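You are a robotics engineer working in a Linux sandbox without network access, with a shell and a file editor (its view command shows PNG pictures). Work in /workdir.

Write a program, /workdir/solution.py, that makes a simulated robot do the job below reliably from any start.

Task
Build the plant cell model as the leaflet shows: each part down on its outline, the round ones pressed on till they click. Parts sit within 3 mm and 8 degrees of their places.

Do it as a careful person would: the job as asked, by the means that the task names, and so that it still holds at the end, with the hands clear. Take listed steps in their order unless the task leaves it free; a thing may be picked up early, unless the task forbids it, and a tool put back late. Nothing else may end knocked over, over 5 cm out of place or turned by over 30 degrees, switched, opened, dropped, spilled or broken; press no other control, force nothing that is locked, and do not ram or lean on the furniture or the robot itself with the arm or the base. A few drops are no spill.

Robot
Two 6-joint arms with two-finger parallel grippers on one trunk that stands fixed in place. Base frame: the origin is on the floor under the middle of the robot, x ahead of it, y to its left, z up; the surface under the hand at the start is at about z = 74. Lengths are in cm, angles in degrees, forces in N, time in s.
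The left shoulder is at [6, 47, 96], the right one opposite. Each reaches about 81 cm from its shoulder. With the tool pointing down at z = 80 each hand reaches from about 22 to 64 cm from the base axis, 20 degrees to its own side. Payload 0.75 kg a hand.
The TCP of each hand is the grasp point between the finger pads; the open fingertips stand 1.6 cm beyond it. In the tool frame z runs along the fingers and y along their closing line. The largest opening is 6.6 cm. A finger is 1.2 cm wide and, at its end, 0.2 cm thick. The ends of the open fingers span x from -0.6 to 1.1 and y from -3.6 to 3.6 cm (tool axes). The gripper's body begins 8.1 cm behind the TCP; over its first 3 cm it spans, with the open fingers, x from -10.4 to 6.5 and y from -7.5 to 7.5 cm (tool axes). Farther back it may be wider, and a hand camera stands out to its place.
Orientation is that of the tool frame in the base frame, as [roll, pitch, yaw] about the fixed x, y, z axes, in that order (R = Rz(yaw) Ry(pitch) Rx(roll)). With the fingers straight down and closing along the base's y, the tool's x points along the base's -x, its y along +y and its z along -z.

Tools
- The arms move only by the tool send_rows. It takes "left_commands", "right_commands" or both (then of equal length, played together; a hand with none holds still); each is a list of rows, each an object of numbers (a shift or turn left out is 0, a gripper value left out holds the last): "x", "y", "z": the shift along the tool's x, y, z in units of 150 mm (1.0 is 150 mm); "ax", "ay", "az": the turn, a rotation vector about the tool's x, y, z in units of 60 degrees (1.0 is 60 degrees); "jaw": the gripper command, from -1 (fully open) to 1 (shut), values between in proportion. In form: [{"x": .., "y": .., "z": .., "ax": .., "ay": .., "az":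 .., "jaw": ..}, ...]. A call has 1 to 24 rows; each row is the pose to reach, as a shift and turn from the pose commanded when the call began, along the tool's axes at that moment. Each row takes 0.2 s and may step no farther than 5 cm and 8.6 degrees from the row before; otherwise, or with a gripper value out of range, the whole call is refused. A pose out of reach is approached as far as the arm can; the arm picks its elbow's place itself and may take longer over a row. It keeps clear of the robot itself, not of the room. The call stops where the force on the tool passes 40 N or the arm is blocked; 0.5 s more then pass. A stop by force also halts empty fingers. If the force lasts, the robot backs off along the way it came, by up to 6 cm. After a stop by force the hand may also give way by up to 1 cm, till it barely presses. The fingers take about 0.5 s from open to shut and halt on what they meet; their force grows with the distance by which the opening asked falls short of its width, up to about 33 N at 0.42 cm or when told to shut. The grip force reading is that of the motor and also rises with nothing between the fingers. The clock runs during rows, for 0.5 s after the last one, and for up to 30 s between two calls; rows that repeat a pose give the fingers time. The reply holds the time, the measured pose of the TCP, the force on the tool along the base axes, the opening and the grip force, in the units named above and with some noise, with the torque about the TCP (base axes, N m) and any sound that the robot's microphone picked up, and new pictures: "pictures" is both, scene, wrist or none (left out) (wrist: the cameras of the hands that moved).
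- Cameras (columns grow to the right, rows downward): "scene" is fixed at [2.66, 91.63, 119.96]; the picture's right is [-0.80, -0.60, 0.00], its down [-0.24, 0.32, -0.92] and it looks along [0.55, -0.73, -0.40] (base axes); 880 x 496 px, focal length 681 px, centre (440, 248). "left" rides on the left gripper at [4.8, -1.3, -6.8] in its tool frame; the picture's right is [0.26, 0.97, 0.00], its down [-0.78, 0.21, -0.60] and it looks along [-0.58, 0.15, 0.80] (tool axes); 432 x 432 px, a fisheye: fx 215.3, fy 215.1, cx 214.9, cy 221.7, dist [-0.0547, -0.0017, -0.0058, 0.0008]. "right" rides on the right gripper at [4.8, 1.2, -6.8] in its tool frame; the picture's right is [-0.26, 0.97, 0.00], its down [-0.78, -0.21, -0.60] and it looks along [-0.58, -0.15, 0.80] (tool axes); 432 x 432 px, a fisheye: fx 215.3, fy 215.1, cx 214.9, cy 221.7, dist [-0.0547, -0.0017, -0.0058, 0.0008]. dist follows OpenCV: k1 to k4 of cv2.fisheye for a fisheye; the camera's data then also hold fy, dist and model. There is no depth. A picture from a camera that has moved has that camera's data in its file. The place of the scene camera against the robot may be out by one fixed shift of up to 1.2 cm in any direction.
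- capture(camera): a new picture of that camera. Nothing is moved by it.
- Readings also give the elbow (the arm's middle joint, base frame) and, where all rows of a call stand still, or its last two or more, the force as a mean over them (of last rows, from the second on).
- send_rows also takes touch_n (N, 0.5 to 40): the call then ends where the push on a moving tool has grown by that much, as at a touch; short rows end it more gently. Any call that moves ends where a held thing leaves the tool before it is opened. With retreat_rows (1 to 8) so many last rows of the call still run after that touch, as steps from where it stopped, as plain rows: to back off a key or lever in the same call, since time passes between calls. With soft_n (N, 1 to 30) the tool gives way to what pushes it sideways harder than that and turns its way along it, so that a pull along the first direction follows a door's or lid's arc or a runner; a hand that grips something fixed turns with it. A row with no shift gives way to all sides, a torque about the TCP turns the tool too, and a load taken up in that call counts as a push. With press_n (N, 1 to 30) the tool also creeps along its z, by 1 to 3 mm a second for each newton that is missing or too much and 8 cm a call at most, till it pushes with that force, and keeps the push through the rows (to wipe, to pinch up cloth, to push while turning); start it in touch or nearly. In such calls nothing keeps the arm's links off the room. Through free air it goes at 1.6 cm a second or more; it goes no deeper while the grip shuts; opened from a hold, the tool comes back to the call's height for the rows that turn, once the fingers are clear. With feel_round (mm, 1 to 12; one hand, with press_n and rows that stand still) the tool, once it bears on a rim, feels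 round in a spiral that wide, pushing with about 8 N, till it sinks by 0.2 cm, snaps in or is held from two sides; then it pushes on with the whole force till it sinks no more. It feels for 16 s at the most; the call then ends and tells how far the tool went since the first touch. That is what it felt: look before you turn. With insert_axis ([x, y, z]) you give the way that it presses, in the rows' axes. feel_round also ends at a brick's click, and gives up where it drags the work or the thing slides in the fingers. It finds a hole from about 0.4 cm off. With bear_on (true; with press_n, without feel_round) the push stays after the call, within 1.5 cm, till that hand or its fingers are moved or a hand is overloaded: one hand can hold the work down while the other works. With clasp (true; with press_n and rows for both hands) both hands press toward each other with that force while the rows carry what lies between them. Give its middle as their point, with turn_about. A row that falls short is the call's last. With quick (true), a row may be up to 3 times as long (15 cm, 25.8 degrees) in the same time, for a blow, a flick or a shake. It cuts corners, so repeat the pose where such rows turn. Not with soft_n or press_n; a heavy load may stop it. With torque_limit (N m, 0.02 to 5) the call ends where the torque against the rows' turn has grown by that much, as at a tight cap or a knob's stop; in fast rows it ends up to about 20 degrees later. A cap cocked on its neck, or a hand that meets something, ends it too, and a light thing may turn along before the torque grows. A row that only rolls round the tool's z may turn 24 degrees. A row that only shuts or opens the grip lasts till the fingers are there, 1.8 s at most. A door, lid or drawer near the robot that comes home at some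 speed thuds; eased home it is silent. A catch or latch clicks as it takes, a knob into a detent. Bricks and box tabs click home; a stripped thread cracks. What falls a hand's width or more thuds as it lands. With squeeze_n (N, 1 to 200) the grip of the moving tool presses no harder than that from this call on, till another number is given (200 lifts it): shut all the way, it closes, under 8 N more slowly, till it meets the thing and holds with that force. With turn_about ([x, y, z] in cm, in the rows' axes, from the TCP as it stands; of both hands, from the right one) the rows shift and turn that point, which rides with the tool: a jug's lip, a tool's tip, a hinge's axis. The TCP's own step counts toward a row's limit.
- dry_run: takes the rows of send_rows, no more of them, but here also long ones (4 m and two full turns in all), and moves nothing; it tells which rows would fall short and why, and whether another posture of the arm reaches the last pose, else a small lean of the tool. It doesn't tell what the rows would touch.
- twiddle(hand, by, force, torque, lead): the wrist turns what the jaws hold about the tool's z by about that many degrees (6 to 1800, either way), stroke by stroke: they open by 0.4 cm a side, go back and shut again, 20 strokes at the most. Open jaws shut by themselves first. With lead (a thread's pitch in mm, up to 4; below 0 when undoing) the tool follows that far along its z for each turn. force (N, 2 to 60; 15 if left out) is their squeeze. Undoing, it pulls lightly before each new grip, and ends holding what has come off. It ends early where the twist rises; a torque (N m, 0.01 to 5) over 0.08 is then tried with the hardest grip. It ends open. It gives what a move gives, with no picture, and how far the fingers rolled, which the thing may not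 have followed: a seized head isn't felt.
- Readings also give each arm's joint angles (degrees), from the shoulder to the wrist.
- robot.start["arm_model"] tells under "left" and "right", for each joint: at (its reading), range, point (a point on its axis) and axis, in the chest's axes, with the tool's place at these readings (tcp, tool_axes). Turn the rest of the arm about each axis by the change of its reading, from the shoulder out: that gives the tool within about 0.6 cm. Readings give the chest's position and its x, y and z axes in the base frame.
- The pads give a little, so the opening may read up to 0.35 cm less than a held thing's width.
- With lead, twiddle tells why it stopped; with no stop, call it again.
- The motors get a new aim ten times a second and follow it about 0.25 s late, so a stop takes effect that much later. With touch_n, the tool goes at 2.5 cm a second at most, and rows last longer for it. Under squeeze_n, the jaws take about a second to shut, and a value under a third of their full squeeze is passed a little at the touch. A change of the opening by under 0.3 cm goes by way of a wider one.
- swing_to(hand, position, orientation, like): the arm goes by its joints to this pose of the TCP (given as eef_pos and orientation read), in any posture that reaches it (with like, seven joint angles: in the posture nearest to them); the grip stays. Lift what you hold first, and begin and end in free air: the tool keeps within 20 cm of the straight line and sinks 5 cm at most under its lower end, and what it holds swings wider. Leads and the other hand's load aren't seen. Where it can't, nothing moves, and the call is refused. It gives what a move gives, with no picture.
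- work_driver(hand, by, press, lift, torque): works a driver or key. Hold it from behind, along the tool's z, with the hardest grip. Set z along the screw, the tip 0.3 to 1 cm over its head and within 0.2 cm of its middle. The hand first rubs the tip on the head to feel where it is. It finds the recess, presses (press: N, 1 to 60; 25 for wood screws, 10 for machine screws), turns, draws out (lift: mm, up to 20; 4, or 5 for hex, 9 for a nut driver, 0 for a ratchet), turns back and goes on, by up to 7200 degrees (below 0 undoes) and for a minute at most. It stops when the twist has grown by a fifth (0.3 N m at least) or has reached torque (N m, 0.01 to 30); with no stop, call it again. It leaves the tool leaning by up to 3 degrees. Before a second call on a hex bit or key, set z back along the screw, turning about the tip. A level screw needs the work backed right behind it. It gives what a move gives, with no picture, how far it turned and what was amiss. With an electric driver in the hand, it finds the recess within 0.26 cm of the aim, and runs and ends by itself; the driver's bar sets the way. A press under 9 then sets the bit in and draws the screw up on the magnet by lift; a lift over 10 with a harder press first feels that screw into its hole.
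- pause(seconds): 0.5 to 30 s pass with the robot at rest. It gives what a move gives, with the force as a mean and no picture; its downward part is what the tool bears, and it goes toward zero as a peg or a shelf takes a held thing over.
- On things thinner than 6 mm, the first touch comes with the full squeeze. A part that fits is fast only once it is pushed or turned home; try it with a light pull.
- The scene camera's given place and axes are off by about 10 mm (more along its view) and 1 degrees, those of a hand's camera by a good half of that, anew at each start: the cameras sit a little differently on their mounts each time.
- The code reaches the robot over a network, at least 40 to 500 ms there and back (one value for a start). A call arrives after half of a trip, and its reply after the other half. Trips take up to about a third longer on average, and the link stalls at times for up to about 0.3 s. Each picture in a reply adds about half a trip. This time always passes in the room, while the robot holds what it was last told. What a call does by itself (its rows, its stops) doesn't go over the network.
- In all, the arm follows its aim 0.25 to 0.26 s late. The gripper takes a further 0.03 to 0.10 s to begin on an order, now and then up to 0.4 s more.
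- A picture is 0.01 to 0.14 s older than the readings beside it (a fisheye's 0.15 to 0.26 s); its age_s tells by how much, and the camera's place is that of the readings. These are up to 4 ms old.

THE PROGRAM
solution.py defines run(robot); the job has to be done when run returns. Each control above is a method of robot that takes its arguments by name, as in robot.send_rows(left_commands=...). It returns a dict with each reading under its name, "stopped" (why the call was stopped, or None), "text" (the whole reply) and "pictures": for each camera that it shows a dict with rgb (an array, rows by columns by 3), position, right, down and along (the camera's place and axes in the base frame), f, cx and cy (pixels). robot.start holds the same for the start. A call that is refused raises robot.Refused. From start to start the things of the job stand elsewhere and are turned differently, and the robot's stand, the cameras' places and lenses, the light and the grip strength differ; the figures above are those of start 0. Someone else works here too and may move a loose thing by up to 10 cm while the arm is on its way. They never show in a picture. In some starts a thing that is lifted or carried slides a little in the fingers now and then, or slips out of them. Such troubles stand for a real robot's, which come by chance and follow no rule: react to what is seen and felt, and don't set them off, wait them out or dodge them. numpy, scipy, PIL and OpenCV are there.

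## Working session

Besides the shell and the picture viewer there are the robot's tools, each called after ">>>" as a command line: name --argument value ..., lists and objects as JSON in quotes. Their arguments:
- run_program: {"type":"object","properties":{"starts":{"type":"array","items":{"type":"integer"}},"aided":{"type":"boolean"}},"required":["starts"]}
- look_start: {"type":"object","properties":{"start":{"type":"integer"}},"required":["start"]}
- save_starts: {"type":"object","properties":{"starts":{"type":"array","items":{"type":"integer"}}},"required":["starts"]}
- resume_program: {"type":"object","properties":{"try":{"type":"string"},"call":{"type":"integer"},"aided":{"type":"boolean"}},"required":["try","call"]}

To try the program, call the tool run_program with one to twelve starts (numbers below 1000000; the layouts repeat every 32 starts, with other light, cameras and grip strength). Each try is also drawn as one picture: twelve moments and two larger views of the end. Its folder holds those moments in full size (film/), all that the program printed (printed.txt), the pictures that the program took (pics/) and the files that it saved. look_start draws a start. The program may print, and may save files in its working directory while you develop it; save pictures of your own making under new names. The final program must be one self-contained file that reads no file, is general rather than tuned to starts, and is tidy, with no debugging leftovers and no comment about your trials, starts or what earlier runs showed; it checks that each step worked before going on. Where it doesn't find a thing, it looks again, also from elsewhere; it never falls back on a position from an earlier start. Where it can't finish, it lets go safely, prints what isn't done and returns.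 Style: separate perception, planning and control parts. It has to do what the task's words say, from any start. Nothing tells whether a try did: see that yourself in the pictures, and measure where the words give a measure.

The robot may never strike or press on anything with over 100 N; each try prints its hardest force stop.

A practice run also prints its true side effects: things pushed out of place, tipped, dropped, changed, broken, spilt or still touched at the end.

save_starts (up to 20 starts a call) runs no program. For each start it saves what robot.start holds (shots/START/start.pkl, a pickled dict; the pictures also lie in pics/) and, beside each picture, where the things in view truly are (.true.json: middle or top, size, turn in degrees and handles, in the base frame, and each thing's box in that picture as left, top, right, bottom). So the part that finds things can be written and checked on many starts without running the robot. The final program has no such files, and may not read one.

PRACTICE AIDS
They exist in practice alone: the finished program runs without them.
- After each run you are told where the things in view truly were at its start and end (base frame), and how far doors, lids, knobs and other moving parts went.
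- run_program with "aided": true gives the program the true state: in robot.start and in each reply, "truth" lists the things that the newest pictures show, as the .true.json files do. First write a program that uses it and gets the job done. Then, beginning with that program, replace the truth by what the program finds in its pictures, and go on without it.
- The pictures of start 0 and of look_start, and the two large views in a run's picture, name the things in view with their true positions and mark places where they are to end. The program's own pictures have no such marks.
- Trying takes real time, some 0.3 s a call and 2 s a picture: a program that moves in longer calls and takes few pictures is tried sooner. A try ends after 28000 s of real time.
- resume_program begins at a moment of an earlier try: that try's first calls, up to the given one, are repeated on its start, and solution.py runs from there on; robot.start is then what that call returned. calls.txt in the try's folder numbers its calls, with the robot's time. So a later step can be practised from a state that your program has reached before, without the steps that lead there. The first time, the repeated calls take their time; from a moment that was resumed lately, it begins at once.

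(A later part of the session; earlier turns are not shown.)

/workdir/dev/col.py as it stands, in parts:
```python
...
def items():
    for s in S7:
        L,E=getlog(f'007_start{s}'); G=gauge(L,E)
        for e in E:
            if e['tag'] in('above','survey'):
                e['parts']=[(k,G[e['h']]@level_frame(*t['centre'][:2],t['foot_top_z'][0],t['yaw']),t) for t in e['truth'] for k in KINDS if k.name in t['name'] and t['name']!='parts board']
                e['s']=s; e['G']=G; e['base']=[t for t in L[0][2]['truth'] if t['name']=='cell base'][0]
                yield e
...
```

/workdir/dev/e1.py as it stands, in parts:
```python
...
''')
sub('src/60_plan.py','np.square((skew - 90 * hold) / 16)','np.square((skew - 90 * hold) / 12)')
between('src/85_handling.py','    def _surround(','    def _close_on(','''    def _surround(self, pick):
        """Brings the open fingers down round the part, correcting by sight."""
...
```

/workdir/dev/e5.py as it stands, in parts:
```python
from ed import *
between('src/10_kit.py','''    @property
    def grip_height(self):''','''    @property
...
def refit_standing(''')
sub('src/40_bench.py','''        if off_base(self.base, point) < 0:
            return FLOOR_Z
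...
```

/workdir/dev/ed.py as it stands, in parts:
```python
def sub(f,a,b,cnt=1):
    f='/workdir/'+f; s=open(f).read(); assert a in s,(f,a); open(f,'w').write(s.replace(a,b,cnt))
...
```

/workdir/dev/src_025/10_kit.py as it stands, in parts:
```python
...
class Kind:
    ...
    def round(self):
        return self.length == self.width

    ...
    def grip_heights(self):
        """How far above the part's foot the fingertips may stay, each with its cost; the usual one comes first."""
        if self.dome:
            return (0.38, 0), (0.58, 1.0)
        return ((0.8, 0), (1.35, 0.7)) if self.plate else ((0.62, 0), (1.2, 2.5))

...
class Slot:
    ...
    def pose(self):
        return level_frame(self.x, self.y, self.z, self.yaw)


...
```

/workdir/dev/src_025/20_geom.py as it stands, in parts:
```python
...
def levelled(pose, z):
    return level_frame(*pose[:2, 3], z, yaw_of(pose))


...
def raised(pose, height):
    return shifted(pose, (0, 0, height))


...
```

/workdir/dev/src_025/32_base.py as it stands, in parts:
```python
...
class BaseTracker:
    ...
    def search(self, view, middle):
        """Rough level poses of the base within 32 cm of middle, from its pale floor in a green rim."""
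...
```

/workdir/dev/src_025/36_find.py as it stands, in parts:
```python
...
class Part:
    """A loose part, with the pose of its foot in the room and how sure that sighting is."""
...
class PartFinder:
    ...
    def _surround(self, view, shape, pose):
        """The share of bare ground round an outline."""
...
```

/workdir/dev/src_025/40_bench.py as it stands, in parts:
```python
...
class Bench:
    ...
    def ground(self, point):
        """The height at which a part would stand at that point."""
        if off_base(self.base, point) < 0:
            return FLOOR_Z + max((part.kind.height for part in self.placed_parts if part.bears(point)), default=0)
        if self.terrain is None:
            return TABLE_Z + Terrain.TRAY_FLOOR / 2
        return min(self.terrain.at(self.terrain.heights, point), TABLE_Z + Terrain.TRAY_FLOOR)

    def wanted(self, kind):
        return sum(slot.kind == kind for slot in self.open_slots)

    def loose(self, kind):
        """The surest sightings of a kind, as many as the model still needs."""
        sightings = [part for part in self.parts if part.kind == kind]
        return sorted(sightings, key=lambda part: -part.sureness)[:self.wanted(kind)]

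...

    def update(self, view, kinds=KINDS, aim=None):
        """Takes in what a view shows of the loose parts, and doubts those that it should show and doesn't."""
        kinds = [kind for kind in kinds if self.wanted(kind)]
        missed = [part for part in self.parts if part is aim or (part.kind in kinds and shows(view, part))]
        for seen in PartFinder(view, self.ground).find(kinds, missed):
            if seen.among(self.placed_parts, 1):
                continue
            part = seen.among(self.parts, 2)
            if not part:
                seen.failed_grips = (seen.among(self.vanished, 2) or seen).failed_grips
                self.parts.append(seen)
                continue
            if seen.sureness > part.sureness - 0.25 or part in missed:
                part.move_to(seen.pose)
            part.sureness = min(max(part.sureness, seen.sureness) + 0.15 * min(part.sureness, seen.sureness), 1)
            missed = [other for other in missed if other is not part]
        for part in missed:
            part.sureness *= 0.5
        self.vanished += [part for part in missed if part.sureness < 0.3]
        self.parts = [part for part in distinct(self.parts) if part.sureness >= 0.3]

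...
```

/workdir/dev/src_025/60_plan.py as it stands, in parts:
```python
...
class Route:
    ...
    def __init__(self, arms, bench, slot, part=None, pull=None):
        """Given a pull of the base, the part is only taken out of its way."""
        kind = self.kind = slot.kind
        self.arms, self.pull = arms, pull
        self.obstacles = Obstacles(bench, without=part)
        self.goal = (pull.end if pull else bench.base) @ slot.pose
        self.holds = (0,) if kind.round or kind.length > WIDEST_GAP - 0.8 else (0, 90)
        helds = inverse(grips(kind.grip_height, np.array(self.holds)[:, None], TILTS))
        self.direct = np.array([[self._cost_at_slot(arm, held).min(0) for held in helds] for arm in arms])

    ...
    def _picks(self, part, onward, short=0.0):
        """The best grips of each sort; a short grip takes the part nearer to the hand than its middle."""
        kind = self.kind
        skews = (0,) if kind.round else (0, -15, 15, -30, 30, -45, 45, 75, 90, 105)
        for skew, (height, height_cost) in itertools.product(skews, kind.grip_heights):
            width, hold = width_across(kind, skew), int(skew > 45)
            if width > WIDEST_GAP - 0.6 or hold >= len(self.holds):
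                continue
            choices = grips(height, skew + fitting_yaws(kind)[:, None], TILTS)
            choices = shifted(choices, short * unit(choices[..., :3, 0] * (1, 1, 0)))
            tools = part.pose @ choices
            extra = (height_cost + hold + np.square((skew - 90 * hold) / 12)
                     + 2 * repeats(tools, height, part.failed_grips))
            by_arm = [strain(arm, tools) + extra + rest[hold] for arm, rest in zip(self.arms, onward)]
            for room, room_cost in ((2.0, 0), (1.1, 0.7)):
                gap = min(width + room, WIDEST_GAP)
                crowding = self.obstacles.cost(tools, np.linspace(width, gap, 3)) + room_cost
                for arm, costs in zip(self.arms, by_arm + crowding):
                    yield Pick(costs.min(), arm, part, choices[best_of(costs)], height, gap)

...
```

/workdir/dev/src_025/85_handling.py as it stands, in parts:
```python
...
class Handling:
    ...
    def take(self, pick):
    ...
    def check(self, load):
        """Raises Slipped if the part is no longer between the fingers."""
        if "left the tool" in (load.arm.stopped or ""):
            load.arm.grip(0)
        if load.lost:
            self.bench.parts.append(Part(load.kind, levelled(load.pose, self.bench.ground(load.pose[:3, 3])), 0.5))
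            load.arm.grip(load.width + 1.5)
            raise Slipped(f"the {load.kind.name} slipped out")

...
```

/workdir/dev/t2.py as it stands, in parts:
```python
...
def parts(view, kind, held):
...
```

```bash
cd /workdir && cat dev/trace.py && cat l.sh && ls runs | tail -20 && sed -n 1,40p runs/024_start130/log.txt | cut -c1-200
```

```text
# ---- development only ----
import pickle, time, traceback
np.set_printoptions(precision=2,suppress=True,linewidth=220)
LIMIT=950
class Rec:
    def __init__(s,robot): s._r=robot; s.start=robot.start; s.Refused=robot.Refused; s.f=open('log.txt','w',buffering=1); s.truth=robot.start.get('truth'); s.t0=time.time(); s.clock=0; s.n=0; s.calls=[]; s.views=[]; s.last={}
    def __getattr__(s,n):
        f=getattr(s._r,n)
        def g(**k):
            if s.n>LIMIT: raise RuntimeError('too long')
            r=f(**k); s.n+=1; s.clock=r.get('clock',s.clock)
            if n!='capture': s.last=r
            s.calls.append((n,k,{a:b for a,b in r.items() if a not in('pictures','truth') and (a!='text' or 'press_n' in k)}))
            if n=='capture': s.truth=r.get('truth')
            o=[v for a,v in r.items() if 'out of reach' in a]
            if r.get('stopped') or r.get('heard') or o: s.p('   !',n,(r.get('stopped') or '').split(': ',1)[-1][:50],r.get('heard') or '',*o)
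            return r
        return g
    def p(s,*a): print(f'{s.n:4d} {s.clock:4.0f}',*a,file=s.f)
R=None; BLD=None
def _wrap(owner,name,before=None,after=None):
    f=owner[name] if isinstance(owner,dict) else getattr(owner,name)
    def g(*a,**k):
        if before: before(*a,**k)
        try: r=f(*a,**k)
        except Setback as e:
            if not hasattr(e,'told'): e.told=1; R.p('SETBACK',name,e)
            raise
        if after: after(r,*a,**k)
        return r
    if isinstance(owner,dict): owner[name]=g
    else: setattr(owner,name,g)
def _pose(T): return f"({T[0,3]:.1f},{T[1,3]:.1f},{T[2,3]:.2f} y{yaw_of(T):.0f} l{lean_of(T):.0f})"
def _tool(T): return f"h{bearing(-T[:2,0]):.0f} t{tilt_of(T):.0f}"
def _true(kind,T):
    ts=[t for t in R.truth or [] if kind.name in t['name']]
    if not ts: return ''
    t=min(ts,key=lambda t:np.linalg.norm(np.array(t['centre'])-T[:3,3])); B=[b for b in R.truth if 'base' in b['name']]
    s=f"TRUE {t['centre'][:2]} z{t['foot_top_z'][0]} y{t['yaw']:.0f} l{t['tilt']}"
    if B:
        c=carry(inverse(level_frame(*B[0]['centre'][:2],76,B[0]['yaw'])),t['centre']); sl=min([x for x in SLOTS if x.kind==kind],key=lambda x:np.hypot(x.x-c[0],x.y-c[1]))
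        if np.hypot(sl.x-c[0],sl.y-c[1])<3: s+=f" slot{c[:2]-(sl.x,sl.y)} {wrap(t['yaw']-B[0]['yaw']-sl.yaw,180):.0f}"
    return s
def _shot(r,arm,base):
    import inspect
    R.views.append(dict(n=R.n,h=arm.side,rgb=r.rgb.astype(np.uint8),joints=arm.joints,gap=arm.gap,values=arm.model.values.copy(),given=arm.model.given_mount,base=BLD.bench.base.copy(),placed=[SLOTS.index(x) for x in BLD.bench.placed],truth=R.truth,by=[f.function for f in inspect.stack(0)[1:9] if f.function not in('g','look')][:3],notes=[]))
def _note(*a): R.views[-1]['notes'].append(a)
_wrap(Arm,'shoot',after=_shot)
def _survey(r,s):
    R.p('base',_pose(s.bench.base),'sights',len(s.calibration.sights),'worst',np.sort(abs(s.calibration._misses(np.concatenate([m.values for m in s.calibration.models]))))[-3:])
    for k in KINDS: R.p('  ',k.name[:6],*[f"{_pose(p.pose)}{p.sureness:.2f}" for p in s.bench.parts if p.kind==k])
_wrap(Survey,'map_table',after=_survey)
_wrap(Survey,'look_for',before=lambda s,k:len(s.bench.sure(k))<s.bench.wanted(k) and R.p('LOOK FOR',k.name))
_wrap(Survey,'inspect',before=lambda s:R.p('INSPECT'),after=lambda r,s:R.p('INSPECTED',len(s.bench.placed)))
_wrap(PullPlanner,'best',after=lambda r,s:R.p('pull',round(r.distance,1),r.arm and r.arm.side,[p.kind.name for p in (r.blockers(s.bench) if r.distance else [])]))
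_wrap(Handling,'pull_base',after=lambda r,s,p:R.p('pulled',_pose(s.bench.base)))
_wrap(Handling,'take',before=lambda s,p:R.p('TAKE',p.part.kind.name,p.arm.side,_pose(p.part.pose),_tool(p.part.pose@p.grip),f"skew {wrap(bearing(-p.grip[:2,0]),180)*(not p.part.kind.round):.0f} gap {p.gap:.1f}/{p.height} cost {p.cost:.1f}"),after=lambda r,s,p:R.p('  held',r.held[:3,3],'gap',r.arm.gap))
def _rs(r,v,kind,guess,*a): _note('standing',kind.name,guess,r[0],r[1]); R.p('    stand',R.views[-1]['by'][0][:9],twist_of(inverse(guess)@r[0])[[0,1,2,5]],f'{r[1]:.2f}',_pose(r[0]),_true(kind,r[0]))
_wrap(globals(),'refit_standing',after=_rs)
def _rh(r,v,kind,held): _note('held',kind.name,held,r[0],r[1]); R.p('    inhand',twist_of(inverse(held)@r[0]),f'{r[1]:.2f}')
_wrap(globals(),'refit_held',after=_rh)
def _loc(r,s,v,*a):
    if r is None: R.p('    NO BASE')
    else: _note('base',r.pose,r.hits,r.support); R.fit=r
_wrap(BaseTracker,'locate',after=_loc)
_wrap(Fitting,'_sight',after=lambda r,s:R.p('    sight',s.load.miss(s.goal),R.fit.hits,f'{R.fit.support:.2f}'))
_wrap(Fitting,'run',before=lambda s:R.p('FIT',SLOTS.index(s.slot),_tool(s.load.tool_for(s.goal))),after=lambda r,s:R.p('  OK' if s.slot in s.bench.placed else '  NOT OK',SLOTS.index(s.slot),_true(s.slot.kind,s.goal)))
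FIT=None
_wrap(Fitting,'_enter',before=lambda s:globals().__setitem__('FIT',s),after=lambda r,s:r and R.p('    lower 0',s.load.miss(s.goal)[:3],R.last[s.arm.side+'_wrist_force']))
_wrap(Arm,'sink',before=lambda s,*a:R.p('    hover',FIT.load.miss(FIT._hover)[:3]),after=lambda r,s,*a:R.p('    lower 1',FIT.load.miss(FIT.goal)[:3],R.last[s.side+'_wrist_force']))
_wrap(Arm,'feel_in',after=lambda r,s,f:R.p('    feel',f,[v for k,v in R.last.items() if 'went since' in k]))
_wrap(Arm,'settle',after=lambda r,s,p,pt,*a,**k:R.p('    settle',carry(s.tool,pt)-carry(p,pt)))
_wrap(Handling,'set_down',before=lambda s,l,p:R.p('SET',_pose(p),_tool(l.tool_for(p))))
_wrap(globals(),'seat_support',after=lambda r,*a:R.p('    seat',round(r,2)))
_wrap(Handling,'check')
_wrap(Handling,'press_again',before=lambda s,l,sl:R.p('SETBACK (info) press again',sl.kind.name))
for _n in('_fill','_advance','_move_part','_bring_base_in_reach'): _wrap(Builder,_n)
_wrap(Builder,'build',before=lambda s:globals().__setitem__('BLD',s))
_run=run
def run(robot):
    global R
    R=Rec(robot)
    try: _run(R)
    except BaseException: R.p(traceback.format_exc()); print('CRASH')
    finally:
        R.p('END placed',len(BLD.bench.placed),'real',round(time.time()-R.t0),'cpu',round(time.process_time()),'pics',len(R.views))
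        st={k:v for k,v in robot.start.items()}
        pickle.dump(dict(start=st,views=R.views,calls=R.calls),open('rec.pkl','wb'))
#!/bin/bash
cd /workdir; python3 dev/l1.py "$@" | sed -E 's/INSPECT (s[01][.0-9]+ ){15}INSPECTED 15//' | grep -vE '^ *[0-9]+ [a-z]+ [LR] t[0-9]+ (SET *|FIT[0-9]+ t[0-9]+ (v[-.0-9]+ |snap |s[01][.0-9]+ ){1,7}OK *)$' | sed -E 's/(s[01]\.[0-9]+ ){6,}/.. /' | grep -v '^$' | cut -c1-${W:-260}
022_start112
022_start113
022_start114
022_start115
023_start113
024_start116
024_start117
024_start129
024_start130
024_start131
024_start132
024_start134
024_start135
024_start136
024_start137
024_start138
024_start139
025_start114
025_start116
025_start134
  33   75     NO BASE
  35   80     NO BASE
  42   96     NO BASE
  44  101     NO BASE
  44  101 base (47.9,2.9,76.00 y-176 l0) sights 10 worst [0.28 0.3  0.38]
  44  101    starch (37.4,-34.3,74.32 y1 l0)0.94 (41.7,38.3,74.26 y-0 l0)0.35 (62.3,-35.5,74.26 y0 l0)0.35
  44  101    vesicl (54.6,18.8,74.02 y-1 l0)1.00 (34.4,-19.9,74.30 y-0 l0)1.00
  44  101    yellow (37.3,40.3,74.01 y49 l0)0.93
  44  101    teal r (52.7,36.6,74.39 y56 l0)1.00
  44  101    golgi  (47.8,-13.0,74.27 y16 l0)1.00
  44  101    mitoch (68.3,37.6,74.17 y74 l0)1.00 (56.4,44.1,74.32 y15 l0)1.00 (48.1,-42.5,74.03 y115 l0)1.00
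  44  101    chloro (35.5,21.7,74.25 y140 l0)1.00 (35.3,-13.6,74.27 y156 l0)1.00 (39.2,-39.9,74.28 y42 l0)1.00 (41.2,-77.9,74.38 y49 l0)0.50
  44  101    nucleu (55.6,26.7,74.59 y-0 l0)1.00
  44  101    nucleo (43.9,35.6,74.26 y-0 l0)1.00
  44  101    vacuol (55.7,-31.3,74.76 y171 l0)1.00
  44  101 pull 9.4 right []
  48  114 SETBACK pull_base the cell base isn't where it was
  48  114 pull 0.0 None []
  48  114 TAKE starch grain right (37.1,-34.0,73.99 y1 l0) h-44 t15 skew -0 gap 4.2/0.38 cost 0.8
  53  124     stand _surround [ 0.08 -0.05  0.04 -0.48] 0.89 (37.3,-34.3,74.11 y0 l0) 
  55  126     stand _close_on [-0.02  0.07  0.15  0.56] 0.85 (37.4,-34.2,74.21 y1 l0) 
  56  128   held [0.6  0.04 1.87] gap 2.07
  56  128 FIT 0 h47 t15
  58  132     inhand [-0.01 -0.01 -0.07 -0.06 -0.06  0.01] 0.83
  58  132     sight [-0.02 -0.08  3.22 -0.2  -0.16 -0.08] 331 0.97
  62  139     settle [-0.03  0.01  0.03]
  63  139     inhand [ 0.   -0.02 -0.04 -0.04 -0.04  0.  ] 0.81
  63  139     sight [ 0.17 -0.12  1.33  0.17 -0.12  0.01] 283 0.94
  63  139     hover [0.02 0.01 0.03]
  64  141     lower 1 [-0.05  0.02  0.37] [-1.7, 0.6, -1.4]
  65  143    ! send_rows  snap
  65  143     lower 0 [-0.02  0.01  0.02] [-0.5, -1.4, 3.8]
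  67  146   OK 0 
  67  146 TAKE vesicle left (54.6,18.8,74.02 y-1 l0) h-151 t0 skew 0 gap 3.6/0.38 cost 0.1
  72  159     stand _surround [ 0.02 -0.03  0.11 -0.08] 1.00 (54.7,18.7,73.89 y-1 l0) 
  74  161     stand _close_on [ 0.03 -0.01 -0.07 -0.2 ] 1.00 (54.7,18.8,73.88 y-1 l0) 
  75  162   held [0.37 0.03 1.91] gap 1.5
  75  162 FIT 1 h-57 t0
  77  168     inhand [-0.    0.    0.    0.06 -0.01 -0.  ] 0.89
  77  168     sight [ 0.01  0.11  3.04 -0.11  0.04 -0.05] 341 0.94
```

```bash
cd /workdir && cat src/30_view.py
```

```text
# ======================================================================
# Perception: pictures
# ======================================================================

class Lens:
    """A hand camera's fisheye, between camera axes and pixels."""

    def __init__(self, picture):
        self.focal = np.array([picture["f"], picture.get("fy", picture["f"])])
        self.centre = np.array([picture["cx"], picture["cy"]])
        self.dist = np.asarray(picture["dist"], float)
        self.height, self.width = picture["rgb"].shape[:2]
        columns, rows = np.meshgrid(np.arange(self.width), np.arange(self.height))
        self.all_rays = self.rays(np.stack([columns, rows], -1)).astype(np.float32)
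        self.field = self.in_field(np.stack([columns, rows], -1))

    def in_field(self, pixels):
        return np.hypot(pixels[..., 0] - self.width / 2, pixels[..., 1] - self.height / 2) < self.width / 2 - 7

    def _stretch(self, angle):
        square, k = angle * angle, self.dist
        return 1 + square * (k[0] + square * (k[1] + square * (k[2] + square * k[3])))

    def pixels(self, points):
        across = np.hypot(points[..., 0], points[..., 1]) + 1e-12
        angle = np.minimum(np.arctan2(across, points[..., 2]), 1.7)
        return points[..., :2] * (angle * self._stretch(angle) / across)[..., None] * self.focal + self.centre

    def rays(self, pixels):
        flat = (np.asarray(pixels, float) - self.centre) / self.focal
        radius = np.linalg.norm(flat, axis=-1) + 1e-12
        angle = radius
        for _ in range(8):
            angle = np.minimum(radius / self._stretch(angle), 1.7)
        return np.concatenate([flat * (np.sin(angle) / radius)[..., None], np.cos(angle)[..., None]], -1)


class Fingers:
    """The two wedge-shaped fingers as a hand's camera sees them."""

    TIP = 1.6

    def __init__(self, mount, gap):
        self.mount, self.gap = mount, gap

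    def hide(self, points, margin=0.08):
        """Whether a finger is in front of each point given in the camera's axes."""
        normals = np.array([[0, 0, 1], [-1, 0, 0.36], [1, 0, 0.2], [0, -1, -0.1], [0, 1, 0.44]], np.float32)
        bounds = self.TIP * normals[:, 2] + (0, 0.17, 0.82, -self.gap / 2, self.gap / 2 + 0.18) + margin
        hidden = False
        for side in (1, -1):
            faces = normals * (1, side, 1)
            room = (bounds - faces @ self.mount[:3, 3]).astype(np.float32)
            rate = points @ (faces @ self.mount[:3, :3]).T.astype(np.float32) + 1e-9
            enter = np.where(rate < 0, room / rate, 0).max(-1)
            leave = np.where(rate > 0, room / rate, 1).min(-1)
            hidden = hidden | (np.maximum(enter, 0) < np.minimum(leave, 1))
        return hidden


class View:
    """One picture of a hand's camera, with the best known poses of that camera and of the cell base."""

    WOOD = np.array([0.23, -0.42, 4.75], np.float32)
    FLOOR_TINT = np.array([-0.2, 0.07, 0.3], np.float32)

    def __init__(self, rgb, lens, pose, fingers, base):
        self.rgb = rgb.astype(np.float32)
        self.log = np.log(self.rgb + 8)
        self.lens, self.pose, self.fingers, self.base = lens, pose, fingers, base
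        self.finger_mask = fingers.hide(30 * lens.all_rays)
        self.clear = lens.field & ~self.finger_mask

    @cached_property
    def tint(self):
        """Each pixel's redness, blueness and brightness against the wood, whatever the camera's white balance."""
        red, green, blue = np.moveaxis(self.log, -1, 0)
        tint = np.stack([red - green, blue - green, self.log.mean(-1)], -1) - self.WOOD
        on_floor = self._off_base(FLOOR_Z) < 0
        misses = (tint - on_floor[..., None] * self.FLOOR_TINT)[::4, ::4][self.clear[::4, ::4]]
        cast = np.zeros(3, np.float32)
        for spread in (0.15, 0.1, 0.07, 0.05, 0.05):
            weights = np.exp(-0.5 * np.square((misses - cast) / (spread, 1.5 * spread, 0.5)).sum(1)) + 1e-9
            cast = (weights @ misses / weights.sum()).astype(np.float32)
        return tint - cast

    @cached_property
    def grain(self):
        """The edges' directions as vectors at twice their angle, about 1 long on any clear edge."""
        smooth = cv2.GaussianBlur(self.log, (0, 0), 0.9)
        right, down = (cv2.Sobel(smooth, cv2.CV_32F, *order, scale=0.125) for order in ((1, 0), (0, 1)))
        right, down = (slope - 0.55 * slope.mean(-1, keepdims=True) for slope in (right, down))
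        xx, xy, yy = (right * right).sum(-1), (right * down).sum(-1), (down * down).sum(-1)
        return np.stack([xx - yy, 2 * xy], -1) / (xx + yy + 0.022 ** 2)[..., None]

    def colouring(self, kind):
        """From 0 to 1: how far each pixel's tint has gone from the wood's toward that of a kind of part."""
        wanted = kind.tint.astype(np.float32)
        return np.clip(self.tint @ wanted / (wanted @ wanted), 0, 1) * self.clear

    def edginess(self, pixels, normals):
        """From -1 to 1: how plainly an edge with that normal runs through each pixel."""
        grain = sample(self.grain, pixels.reshape(-1, pixels.shape[-2], 2)).reshape(pixels.shape)
        return grain[..., 0] * (normals[:, 0] ** 2 - normals[:, 1] ** 2) + grain[..., 1] * 2 * normals.prod(1)

    def pixels(self, points):
        return self.lens.pixels(carry(inverse(self.pose), points))

    def _off_base(self, height):
        """How far outside the cell base each pixel's ray comes down to a height."""
        rays = self.lens.all_rays @ self.pose[:3, :3].T
        lengths = (height - self.pose[2, 3]) / np.minimum(rays[..., 2:], -1e-3)
        return off_base(self.base, self.pose[:3, 3] + lengths * rays)

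    @cached_property
    def _beside_base(self):
        view = copy(self)
        view.tint, view.grain = self.tint, self.grain
        view.clear = self.clear & (self._off_base(FLOOR_Z + RIM_HEIGHT) > 0.3)
        return view

    def toward(self, point):
        """The view of a part at a point: beside the cell base, what that hides is left out."""
        return self if off_base(self.base, point) < 0 else self._beside_base

    def _look_up(self, mask, pixels):
        index = np.round(pixels).astype(int)
        return mask[np.clip(index[..., 1], 0, self.lens.height - 1), np.clip(index[..., 0], 0, self.lens.width - 1)]

    def is_clear(self, pixels):
        return self._look_up(self.clear, pixels)

    def before_fingers(self, pixels, points):
        """Whether points in the camera's axes, at those pixels, stand out against a finger behind them."""
        return self._look_up(self.finger_mask, pixels) & ~self.fingers.hide(points)

    def cover(self, points):
        """Marks as hidden all that lies behind a convex body, given by points in the room."""
        mask = np.zeros(self.clear.shape, np.uint8)
        cv2.fillConvexPoly(mask, cv2.convexHull(np.round(self.pixels(points)).astype(np.int32)), 1)
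        self.clear &= cv2.dilate(mask, np.ones((7, 7))) == 0

    def from_above(self, image, points):
        """One of the view's images at a grid of points in the room, and where they are seen."""
        pixels = self.pixels(points)
        return sample(image, pixels), self.is_clear(pixels)


def level_grid(middle, half, height, scale):
    """Points of a level square, scale to the cm: columns run along x, rows along y."""
    steps = np.arange(-round(half * scale), round(half * scale) + 1) / scale
    x, y = np.meshgrid(middle[0] + steps, middle[1] + steps)
    return np.stack([x, y, np.full_like(x, height)], -1)


def sample(image, pixels):
    pixels = pixels.astype(np.float32)
    return cv2.remap(image, pixels[..., 0], pixels[..., 1], cv2.INTER_LINEAR, borderMode=cv2.BORDER_REPLICATE)


def profiles(image, pixels, normals, offsets):
    """Picture values along each normal, averaged over three parallel lines."""
    lines = pixels[:, None] + offsets[None, :, None] * normals[:, None]
    sideways = np.c_[-normals[:, 1], normals[:, 0]][:, None]
    return sum(sample(image, lines + k * sideways) for k in (-1, 0, 1)) / 3


def peak_near(response, index):
    """Sub-sample place of the maximum of each row next to index."""
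    rows = np.arange(len(index))
    index = np.clip(index, 3, response.shape[1] - 4)
    index = index - 2 + np.argmax(np.stack([response[rows, index + k] for k in range(-2, 3)], 1), 1)
    before, here, after = (response[rows, index + k] for k in (-1, 0, 1))
    return index + np.clip(0.5 * (before - after) / np.minimum(before - 2 * here + after, -1e-9), -1, 1)


def edge_normals(lens, pose, points, tangents):
    """Pixels of a model's edge points and the edges' normals in the picture."""
    pixels = lens.pixels(carry(pose, points))
    along = unit(lens.pixels(carry(pose, points + 0.01 * tangents)) - pixels)
    return pixels, np.c_[-along[:, 1], along[:, 0]]


def edge_gradients(lens, pose, points, normals):
    """Pixels of model points, and how they move along their normals with a twist of the model."""
    seen = carry(pose, points)
    pixels = lens.pixels(seen)
    slope = np.stack([((lens.pixels(seen + 1e-3 * axis) - pixels) * normals).sum(1) * 1e3
                      for axis in pose[:3, :3].T], 1)
    return pixels, np.c_[slope, np.radians(np.cross(points, slope))]


@dataclass
class Edges:
    """Points on a model's edges, their normals in a picture, where it shows them, and with what weight."""
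    points: np.ndarray
    normals: np.ndarray
    found: np.ndarray
    weights: np.ndarray

    @staticmethod
    def join(groups):
        return Edges(*map(np.concatenate, zip(*((one.points, one.normals, one.found, one.weights) for one in groups))))


@dataclass
class Fit:
    """A model's pose in the camera, and how many of its visible edge points lie on edges."""
    pose: np.ndarray
    hits: int
    visible: int

    @property
    def support(self):
        return self.hits / max(self.visible, 1)


def fit_edges(lens, pose, edges, scale, guess, spread):
    """Robustly fits a pose in the camera to edges, and tells which of them it meets.

    The pose is held to a guess within a spread: six twists of the model, or their sizes along its own axes.
    """
    spread = np.diag(spread) if np.ndim(spread) == 1 else spread
    prior, misses = np.linalg.inv(spread.T @ spread), np.full(len(edges.points), np.inf)
    for _ in range(4 if len(edges.points) >= 8 else 0):
        pixels, jacobian = edge_gradients(lens, pose, edges.points, edges.normals)
        misses = ((edges.found - pixels) * edges.normals).sum(1)
        trust = edges.weights / (1 + np.square(misses / scale)) ** 2 / scale ** 2
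        pull = jacobian.T @ (trust * misses) + prior @ twist_of(inverse(pose) @ guess)
        pose = pose @ twist(np.linalg.solve(jacobian.T @ (jacobian * trust[:, None]) + prior, pull))
    return pose, (abs(misses) < 1.0) & (edges.weights > 0.09)
```

```bash
cd /workdir && for r in 020 021 024; do cat runs/${r}_*/log.txt | grep TAKE | awk '{k=$4; h=$(NF-2); split(h,a,"/"); c[k" "a[2]]++} END{for(x in c) print x, c[x]}' | sort | tr '\n' ';'; echo; done; cat runs/02[014]_*/log.txt | grep TAKE | grep -E "/1.2 |/0.58 |/1.35 " | cut -c1-150 | head -70
```

```text
chloroplast 0.62 33;chloroplast 1.2 1;golgi 0.62 10;golgi 1.2 1;mitochondrion 0.62 30;mitochondrion 1.2 1;nucleolus 0.38 8;nucleolus 0.58 5;nucleus 0.8 8;starch 0.38 10;starch 0.58 1;teal 0.62 10;teal 1.2 1;vacuole 0.8 7;vacuole 1.35 1;vesicle 0.38 11;vesicle 0.58 6;yellow 0.62 10;yellow 1.2 1;
chloroplast 0.62 50;chloroplast 1.2 3;golgi 0.62 12;golgi 1.2 2;mitochondrion 0.62 43;mitochondrion 1.2 3;nucleolus 0.38 13;nucleolus 0.58 3;nucleus 0.8 16;starch 0.38 19;teal 0.62 14;vacuole 0.8 10;vacuole 1.35 2;vesicle 0.38 19;vesicle 0.58 8;yellow 0.62 14;
chloroplast 0.62 30;chloroplast 1.2 8;golgi 0.62 14;golgi 1.2 1;mitochondrion 0.62 75;mitochondrion 1.2 13;nucleolus 0.38 3;nucleolus 0.58 9;nucleus 0.8 10;nucleus 1.35 1;starch 0.38 10;starch 0.58 3;teal 0.62 13;vacuole 0.8 11;vesicle 0.38 27;vesicle 0.58 3;yellow 0.62 15;yellow 1.2 2;
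 167  343 TAKE teal reticulum left (37.4,49.5,73.67 y132 l0) h-48 t0 skew 0 gap 4.2/1.2 cost 3.7
 435  848 TAKE nucleolus left (47.3,34.0,74.31 y0 l0) h-15 t10 skew -0 gap 3.8/0.58 cost 1.5
 143  295 TAKE vesicle left (52.7,37.5,74.29 y0 l0) h0 t0 skew 0 gap 3.6/0.58 cost 1.1
 166  331 TAKE vesicle right (62.2,-38.4,74.26 y0 l0) h-90 t0 skew 0 gap 2.7/0.58 cost 3.3
 364  675 TAKE chloroplast right (42.9,-18.2,74.22 y16 l0) h16 t10 skew 0 gap 4.1/1.2 cost 2.7
 113  228 TAKE vesicle left (40.7,16.7,74.23 y0 l0) h-15 t10 skew -0 gap 2.7/0.58 cost 3.4
 271  495 TAKE mitochondrion left (41.2,28.5,74.28 y118 l0) h-62 t0 skew 0 gap 3.7/1.2 cost 2.5
 425  754 TAKE nucleolus left (47.6,25.7,74.13 y0 l0) h0 t0 skew 0 gap 3.8/0.58 cost 5.6
 435  867 TAKE nucleolus left (43.4,21.0,74.29 y7 l0) h-113 t20 skew 0 gap 3.8/0.58 cost 2.2
 467  924 TAKE vacuole right (36.6,-51.7,73.94 y86 l0) h-94 t0 skew 0 gap 6.6/1.35 cost 0.8
 100  255 TAKE starch grain right (59.0,-26.1,74.33 y-0 l0) h30 t15 skew 0 gap 4.2/0.58 cost 1.5
 123  297 TAKE vesicle left (58.3,28.6,74.06 y-9 l0) h-129 t0 skew 0 gap 3.6/0.58 cost 2.9
 100  221 TAKE vesicle left (41.2,14.1,74.34 y-1 l0) h-151 t20 skew 0 gap 2.7/0.58 cost 4.3
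 124  261 TAKE vesicle right (55.9,-29.0,74.28 y0 l0) h75 t0 skew 0 gap 3.6/0.58 cost 1.1
 424  762 TAKE nucleolus right (29.9,-26.3,73.69 y105 l0) h135 t10 skew 0 gap 3.8/0.58 cost 1.5
 161  342 TAKE yellow reticulum left (75.7,31.6,73.60 y152 l0) h-28 t45 skew 0 gap 3.9/1.2 cost 11.2
 231  465 TAKE golgi body right (49.4,-17.6,74.12 y12 l0) h-3 t10 skew -15 gap 4.1/1.2 cost 5.0
 488  885 TAKE nucleolus left (54.6,34.0,74.20 y0 l0) h0 t0 skew 0 gap 3.8/0.58 cost 1.4
 126  254 TAKE vesicle left (40.6,16.6,74.30 y0 l0) h-150 t20 skew 0 gap 3.6/0.58 cost 4.2
 271  478 TAKE mitochondrion left (47.3,14.1,74.25 y58 l0) h58 t0 skew 0 gap 3.7/1.2 cost 6.0
 346  607 TAKE mitochondrion left (41.2,28.4,74.25 y117 l0) h-63 t0 skew 0 gap 3.7/1.2 cost 2.5
 473  768 TAKE nucleolus left (43.5,21.0,74.17 y0 l0) h-75 t20 skew -0 gap 3.8/0.58 cost 2.6
 503  815 TAKE vacuole right (36.7,-51.6,73.99 y87 l0) h-93 t0 skew 0 gap 6.6/1.35 cost 0.7
 101  206 TAKE vesicle left (41.2,14.2,74.19 y0 l0) h30 t20 skew 0 gap 2.7/0.58 cost 6.2
 129  248 TAKE vesicle right (55.6,-28.4,74.26 y-1 l0) h89 t0 skew -0 gap 3.6/0.58 cost 1.2
 424  726 TAKE nucleolus right (30.0,-26.1,73.69 y-15 l0) h135 t10 skew -0 gap 3.8/0.58 cost 1.5
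 246  448 TAKE golgi body right (49.5,-17.7,74.18 y12 l0) h12 t10 skew 0 gap 4.7/1.2 cost 2.7
 465  776 TAKE nucleolus left (54.7,34.0,74.27 y-0 l0) h-0 t0 skew 0 gap 3.8/0.58 cost 1.1
 161  305 TAKE vesicle left (51.6,16.3,74.32 y-0 l0) h-15 t10 skew -0 gap 3.6/0.58 cost 1.2
 183  340 TAKE vesicle right (41.9,-30.3,74.21 y-45 l0) h-15 t0 skew 0 gap 3.6/0.58 cost 1.3
 372  621 TAKE chloroplast right (56.0,-27.4,74.31 y179 l0) h-1 t0 skew 0 gap 4.1/1.2 cost 2.5
 113  241 TAKE vesicle left (40.6,16.5,74.54 y-1 l0) h44 t0 skew 0 gap 3.6/0.58 cost 1.8
 313  581 TAKE mitochondrion left (41.2,28.6,74.22 y126 l0) h-54 t0 skew 0 gap 3.7/1.2 cost 2.5
 483  755 TAKE vacuole right (36.8,-51.6,73.84 y86 l0) h-94 t0 skew 0 gap 6.6/1.35 cost 1.0
  55  125 TAKE chloroplast right (61.2,-19.1,74.01 y-3 l0) h-3 t15 skew 0 gap 4.1/1.2 cost 6.6
 106  248 TAKE vesicle left (41.1,14.0,74.54 y0 l0) h-30 t10 skew -0 gap 3.6/0.58 cost 2.0
 218  465 TAKE golgi body right (49.5,-17.6,74.14 y11 l0) h11 t10 skew 0 gap 4.7/1.2 cost 2.7
 145  275 TAKE vesicle left (51.6,16.2,74.14 y7 l0) h-158 t10 skew 0 gap 3.6/0.58 cost 2.0
 492  785 TAKE chloroplast right (56.0,-27.3,74.31 y-179 l0) h1 t0 skew 0 gap 4.1/1.2 cost 2.5
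 204  441 TAKE golgi body right (49.5,-17.7,74.13 y-168 l0) h12 t10 skew 0 gap 4.7/1.2 cost 2.7
 434  870 TAKE nucleolus left (54.6,33.9,74.05 y-10 l0) h-10 t0 skew 0 gap 3.8/0.58 cost 3.0
 470  796 TAKE nucleolus left (42.1,16.1,74.19 y-45 l0) h-15 t0 skew 0 gap 3.8/0.58 cost 1.5
 238  422 TAKE mitochondrion left (50.1,44.8,73.99 y155 l0) h-25 t0 skew 0 gap 2.8/1.2 cost 6.0
 344  592 TAKE chloroplast left (56.8,23.8,74.14 y13 l0) h13 t0 skew 0 gap 4.1/1.2 cost 2.6
 442  739 TAKE nucleolus left (57.3,34.5,74.19 y7 l0) h7 t0 skew 0 gap 3.8/0.58 cost 1.4
 251  452 TAKE mitochondrion left (56.4,44.1,74.32 y15 l0) h15 t15 skew 0 gap 3.7/1.2 cost 5.0
 295  529 TAKE mitochondrion left (32.9,12.5,76.28 y5 l0) h5 t0 skew 0 gap 3.7/1.2 cost 3.5
 335  604 TAKE mitochondrion left (33.4,12.5,75.96 y2 l0) h2 t0 skew 0 gap 3.7/1.2 cost 6.0
 398  733 TAKE mitochondrion left (33.0,12.5,75.94 y-5 l0) h-20 t0 skew -15 gap 4.0/1.2 cost 6.9
 408  750 TAKE mitochondrion left (32.9,12.4,76.20 y5 l0) h-85 t0 skew 90 gap 5.3/1.2 cost 8.5
 416  763 TAKE mitochondrion left (33.4,12.5,75.99 y1 l0) h-14 t0 skew -15 gap 4.0/1.2 cost 8.0
 451  838 TAKE mitochondrion left (32.9,12.5,76.31 y6 l0) h21 t0 skew 15 gap 4.0/1.2 cost 8.9
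 541 1039 TAKE mitochondrion left (42.1,19.9,74.01 y-74 l0) h-74 t0 skew 0 gap 3.7/1.2 cost 3.5
  89  223 TAKE vesicle left (52.9,30.5,74.26 y-0 l0) h-30 t10 skew -0 gap 3.6/0.58 cost 1.4
 297  616 TAKE chloroplast left (41.6,37.9,74.24 y91 l0) h-89 t0 skew 0 gap 4.1/1.2 cost 2.5
 447  900 TAKE nucleolus left (56.3,25.1,74.05 y12 l0) h72 t0 skew 0 gap 3.8/0.58 cost 3.0
  81  179 TAKE starch grain right (52.0,-27.8,74.13 y0 l0) h0 t0 skew 0 gap 4.2/0.58 cost 3.1
  97  210 TAKE starch grain right (44.6,-47.9,74.15 y0 l0) h0 t0 skew 0 gap 4.2/0.58 cost 1.7
 395  743 TAKE mitochondrion right (42.6,-11.6,76.05 y71 l0) h71 t0 skew 0 gap 3.7/1.2 cost 3.5
 417  791 TAKE mitochondrion right (42.3,-11.8,76.01 y69 l0) h69 t0 skew 0 gap 3.7/1.2 cost 3.5
 579 1167 TAKE mitochondrion right (42.1,-12.0,75.94 y35 l0) h35 t0 skew 0 gap 3.7/1.2 cost 4.1
 583 1178 TAKE mitochondrion right (42.6,-11.7,75.91 y48 l0) h48 t0 skew 0 gap 3.7/1.2 cost 5.0
 153  285 TAKE vesicle right (55.0,-16.5,74.28 y0 l0) h-90 t10 skew 0 gap 3.6/0.58 cost 2.0
 176  325 TAKE yellow reticulum left (38.3,41.9,74.34 y96 l0) h96 t0 skew 0 gap 3.9/1.2 cost 2.5
 179  333 TAKE yellow reticulum left (37.8,43.6,74.05 y86 l0) h86 t0 skew 0 gap 3.9/1.2 cost 2.7
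 354  588 TAKE chloroplast left (59.1,34.3,73.79 y155 l0) h-25 t10 skew 0 gap 4.1/1.2 cost 2.7
 443  719 TAKE nucleolus left (44.8,26.5,74.13 y0 l0) h-75 t0 skew -0 gap 3.8/0.58 cost 2.0
  57  148 TAKE starch grain right (50.5,-25.2,74.14 y-0 l0) h30 t10 skew 0 gap 4.2/0.58 cost 2.1
 416  864 TAKE nucleolus left (61.6,23.9,74.19 y-4 l0) h-94 t25 skew 0 gap 2.9/0.58 cost 5.6
 361  699 TAKE chloroplast right (42.4,-19.0,74.16 y173 l0) h-7 t20 skew 0 gap 4.1/1.2 cost 3.4
```

```bash
cd /workdir && python3 - <<'E'
import re,glob,collections,numpy as np
rows=[]
for f in sorted(glob.glob('runs/021_*/log.txt')+glob.glob('runs/022_*/log.txt')):
    L=open(f).read().split('\n'); take=None
    for l in L:
        m=re.search(r'TAKE (\w+).*\(([-\d.]+),([-\d.]+),([\d.]+) y.*gap [\d.]+/([\d.]+) cost ([\d.]+)',l)
        if m: take=m.groups(); first=True
        m=re.search(r'stand _surround.*\(([-\d.]+),([-\d.]+),([\d.]+) y.*TRUE.* z([\d.]+) ',l)
        if m and take and first:
            first=False; rows.append((take[0],float(take[3]),float(m.group(3)),float(m.group(4)),float(take[4]),float(take[5])))
import itertools
by=collections.defaultdict(list)
for r in rows: by[round(r[3],1)].append(r)
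for z,v in sorted(by.items()):
    a=np.array([x[1:] for x in v]); print(z,len(v),'plan z',a[:,0].mean().round(2),a[:,0].std().round(2),'near z',a[:,1].mean().round(2),a[:,1].std().round(2),'high',sum(x[4] in (1.2,0.58,1.35) for x in v))
E
```

```text
74.0 174 plan z 73.95 0.17 near z 74.02 0.09 high 8
74.6 120 plan z 74.46 0.17 near z 74.63 0.1 high 21
76.0 25 plan z 76.11 0.23 near z 76.06 0.17 high 0
76.1 5 plan z 76.0 0.0 near z 76.14 0.07 high 0
78.2 4 plan z 78.2 0.0 near z 78.14 0.11 high 0
78.3 4 plan z 78.21 0.02 near z 78.27 0.1 high 0
```

```bash
cd /workdir/dev && cat ed.py && python3 - <<'E'
from ed import *
sub('src/60_plan.py','''        self.arms, self.pull = arms, pull
        self.obstacles''','''        self.arms, self.pull, self.ground = arms, pull, bench.ground
        self.obstacles''')
sub('src/60_plan.py','''        kind = self.kind
        skews = (0,) if''','''        kind, standing = self.kind, raised(part.pose, max(self.ground(part.middle) - part.pose[2, 3], 0))
        skews = (0,) if''')
sub('src/60_plan.py','''            tools = part.pose @ choices
            extra''','''            tools = standing @ choices
            extra''')
sub('src/10_kit.py','''((0.62, 0), (1.2, 2.5))''','''((0.62, 0), (1.2, 4.0))''')
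sub('src/40_bench.py','''    def update(self, view''','''    def note_fallen(self, part):
        """Books a part that has left a hand; it is likelier to be thereabouts than at any spare sighting."""
        kept = self.loose(part.kind)[:self.wanted(part.kind) - 1]
        for other in self.parts:
            if other.kind == part.kind and other not in kept:
                other.sureness = min(other.sureness, 0.4)
        self.parts.append(part)

    def update(self, view''')
sub('src/85_handling.py','''            self.bench.parts.append(Part(load.kind, levelled(load.pose, self.bench.ground(load.pose[:3, 3])), 0.5))''','''            self.bench.note_fallen(Part(load.kind, levelled(load.pose, self.bench.ground(load.pose[:3, 3])), 0.5))''')
E
cd .. && ./mk.sh && python3 dev/lint.py
```

```text
def sub(f,a,b,cnt=1):
    f='/workdir/'+f; s=open(f).read(); assert a in s,(f,a); open(f,'w').write(s.replace(a,b,cnt))
def between(f,a,b,new):
    f='/workdir/'+f; s=open(f).read(); i=s.index(a); j=len(s) if b is None else s.index(b,i); open(f,'w').write(s[:i]+new+s[j:])
2540 solution.py
lines 2453 over120: []
no docstring: []
['# The kit, as the leaflet shows it', '# Geometry', '# Perception: pictures', '# Perception: the cell base', '# Perception: the parts', '# Perception: the table', '# Perception: what is known of the table', "# The arms' geometry and its calibration", '# Planning', '# Control: one arm', '# Control: looking round', '# Control: handling the parts', '# The job']
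```

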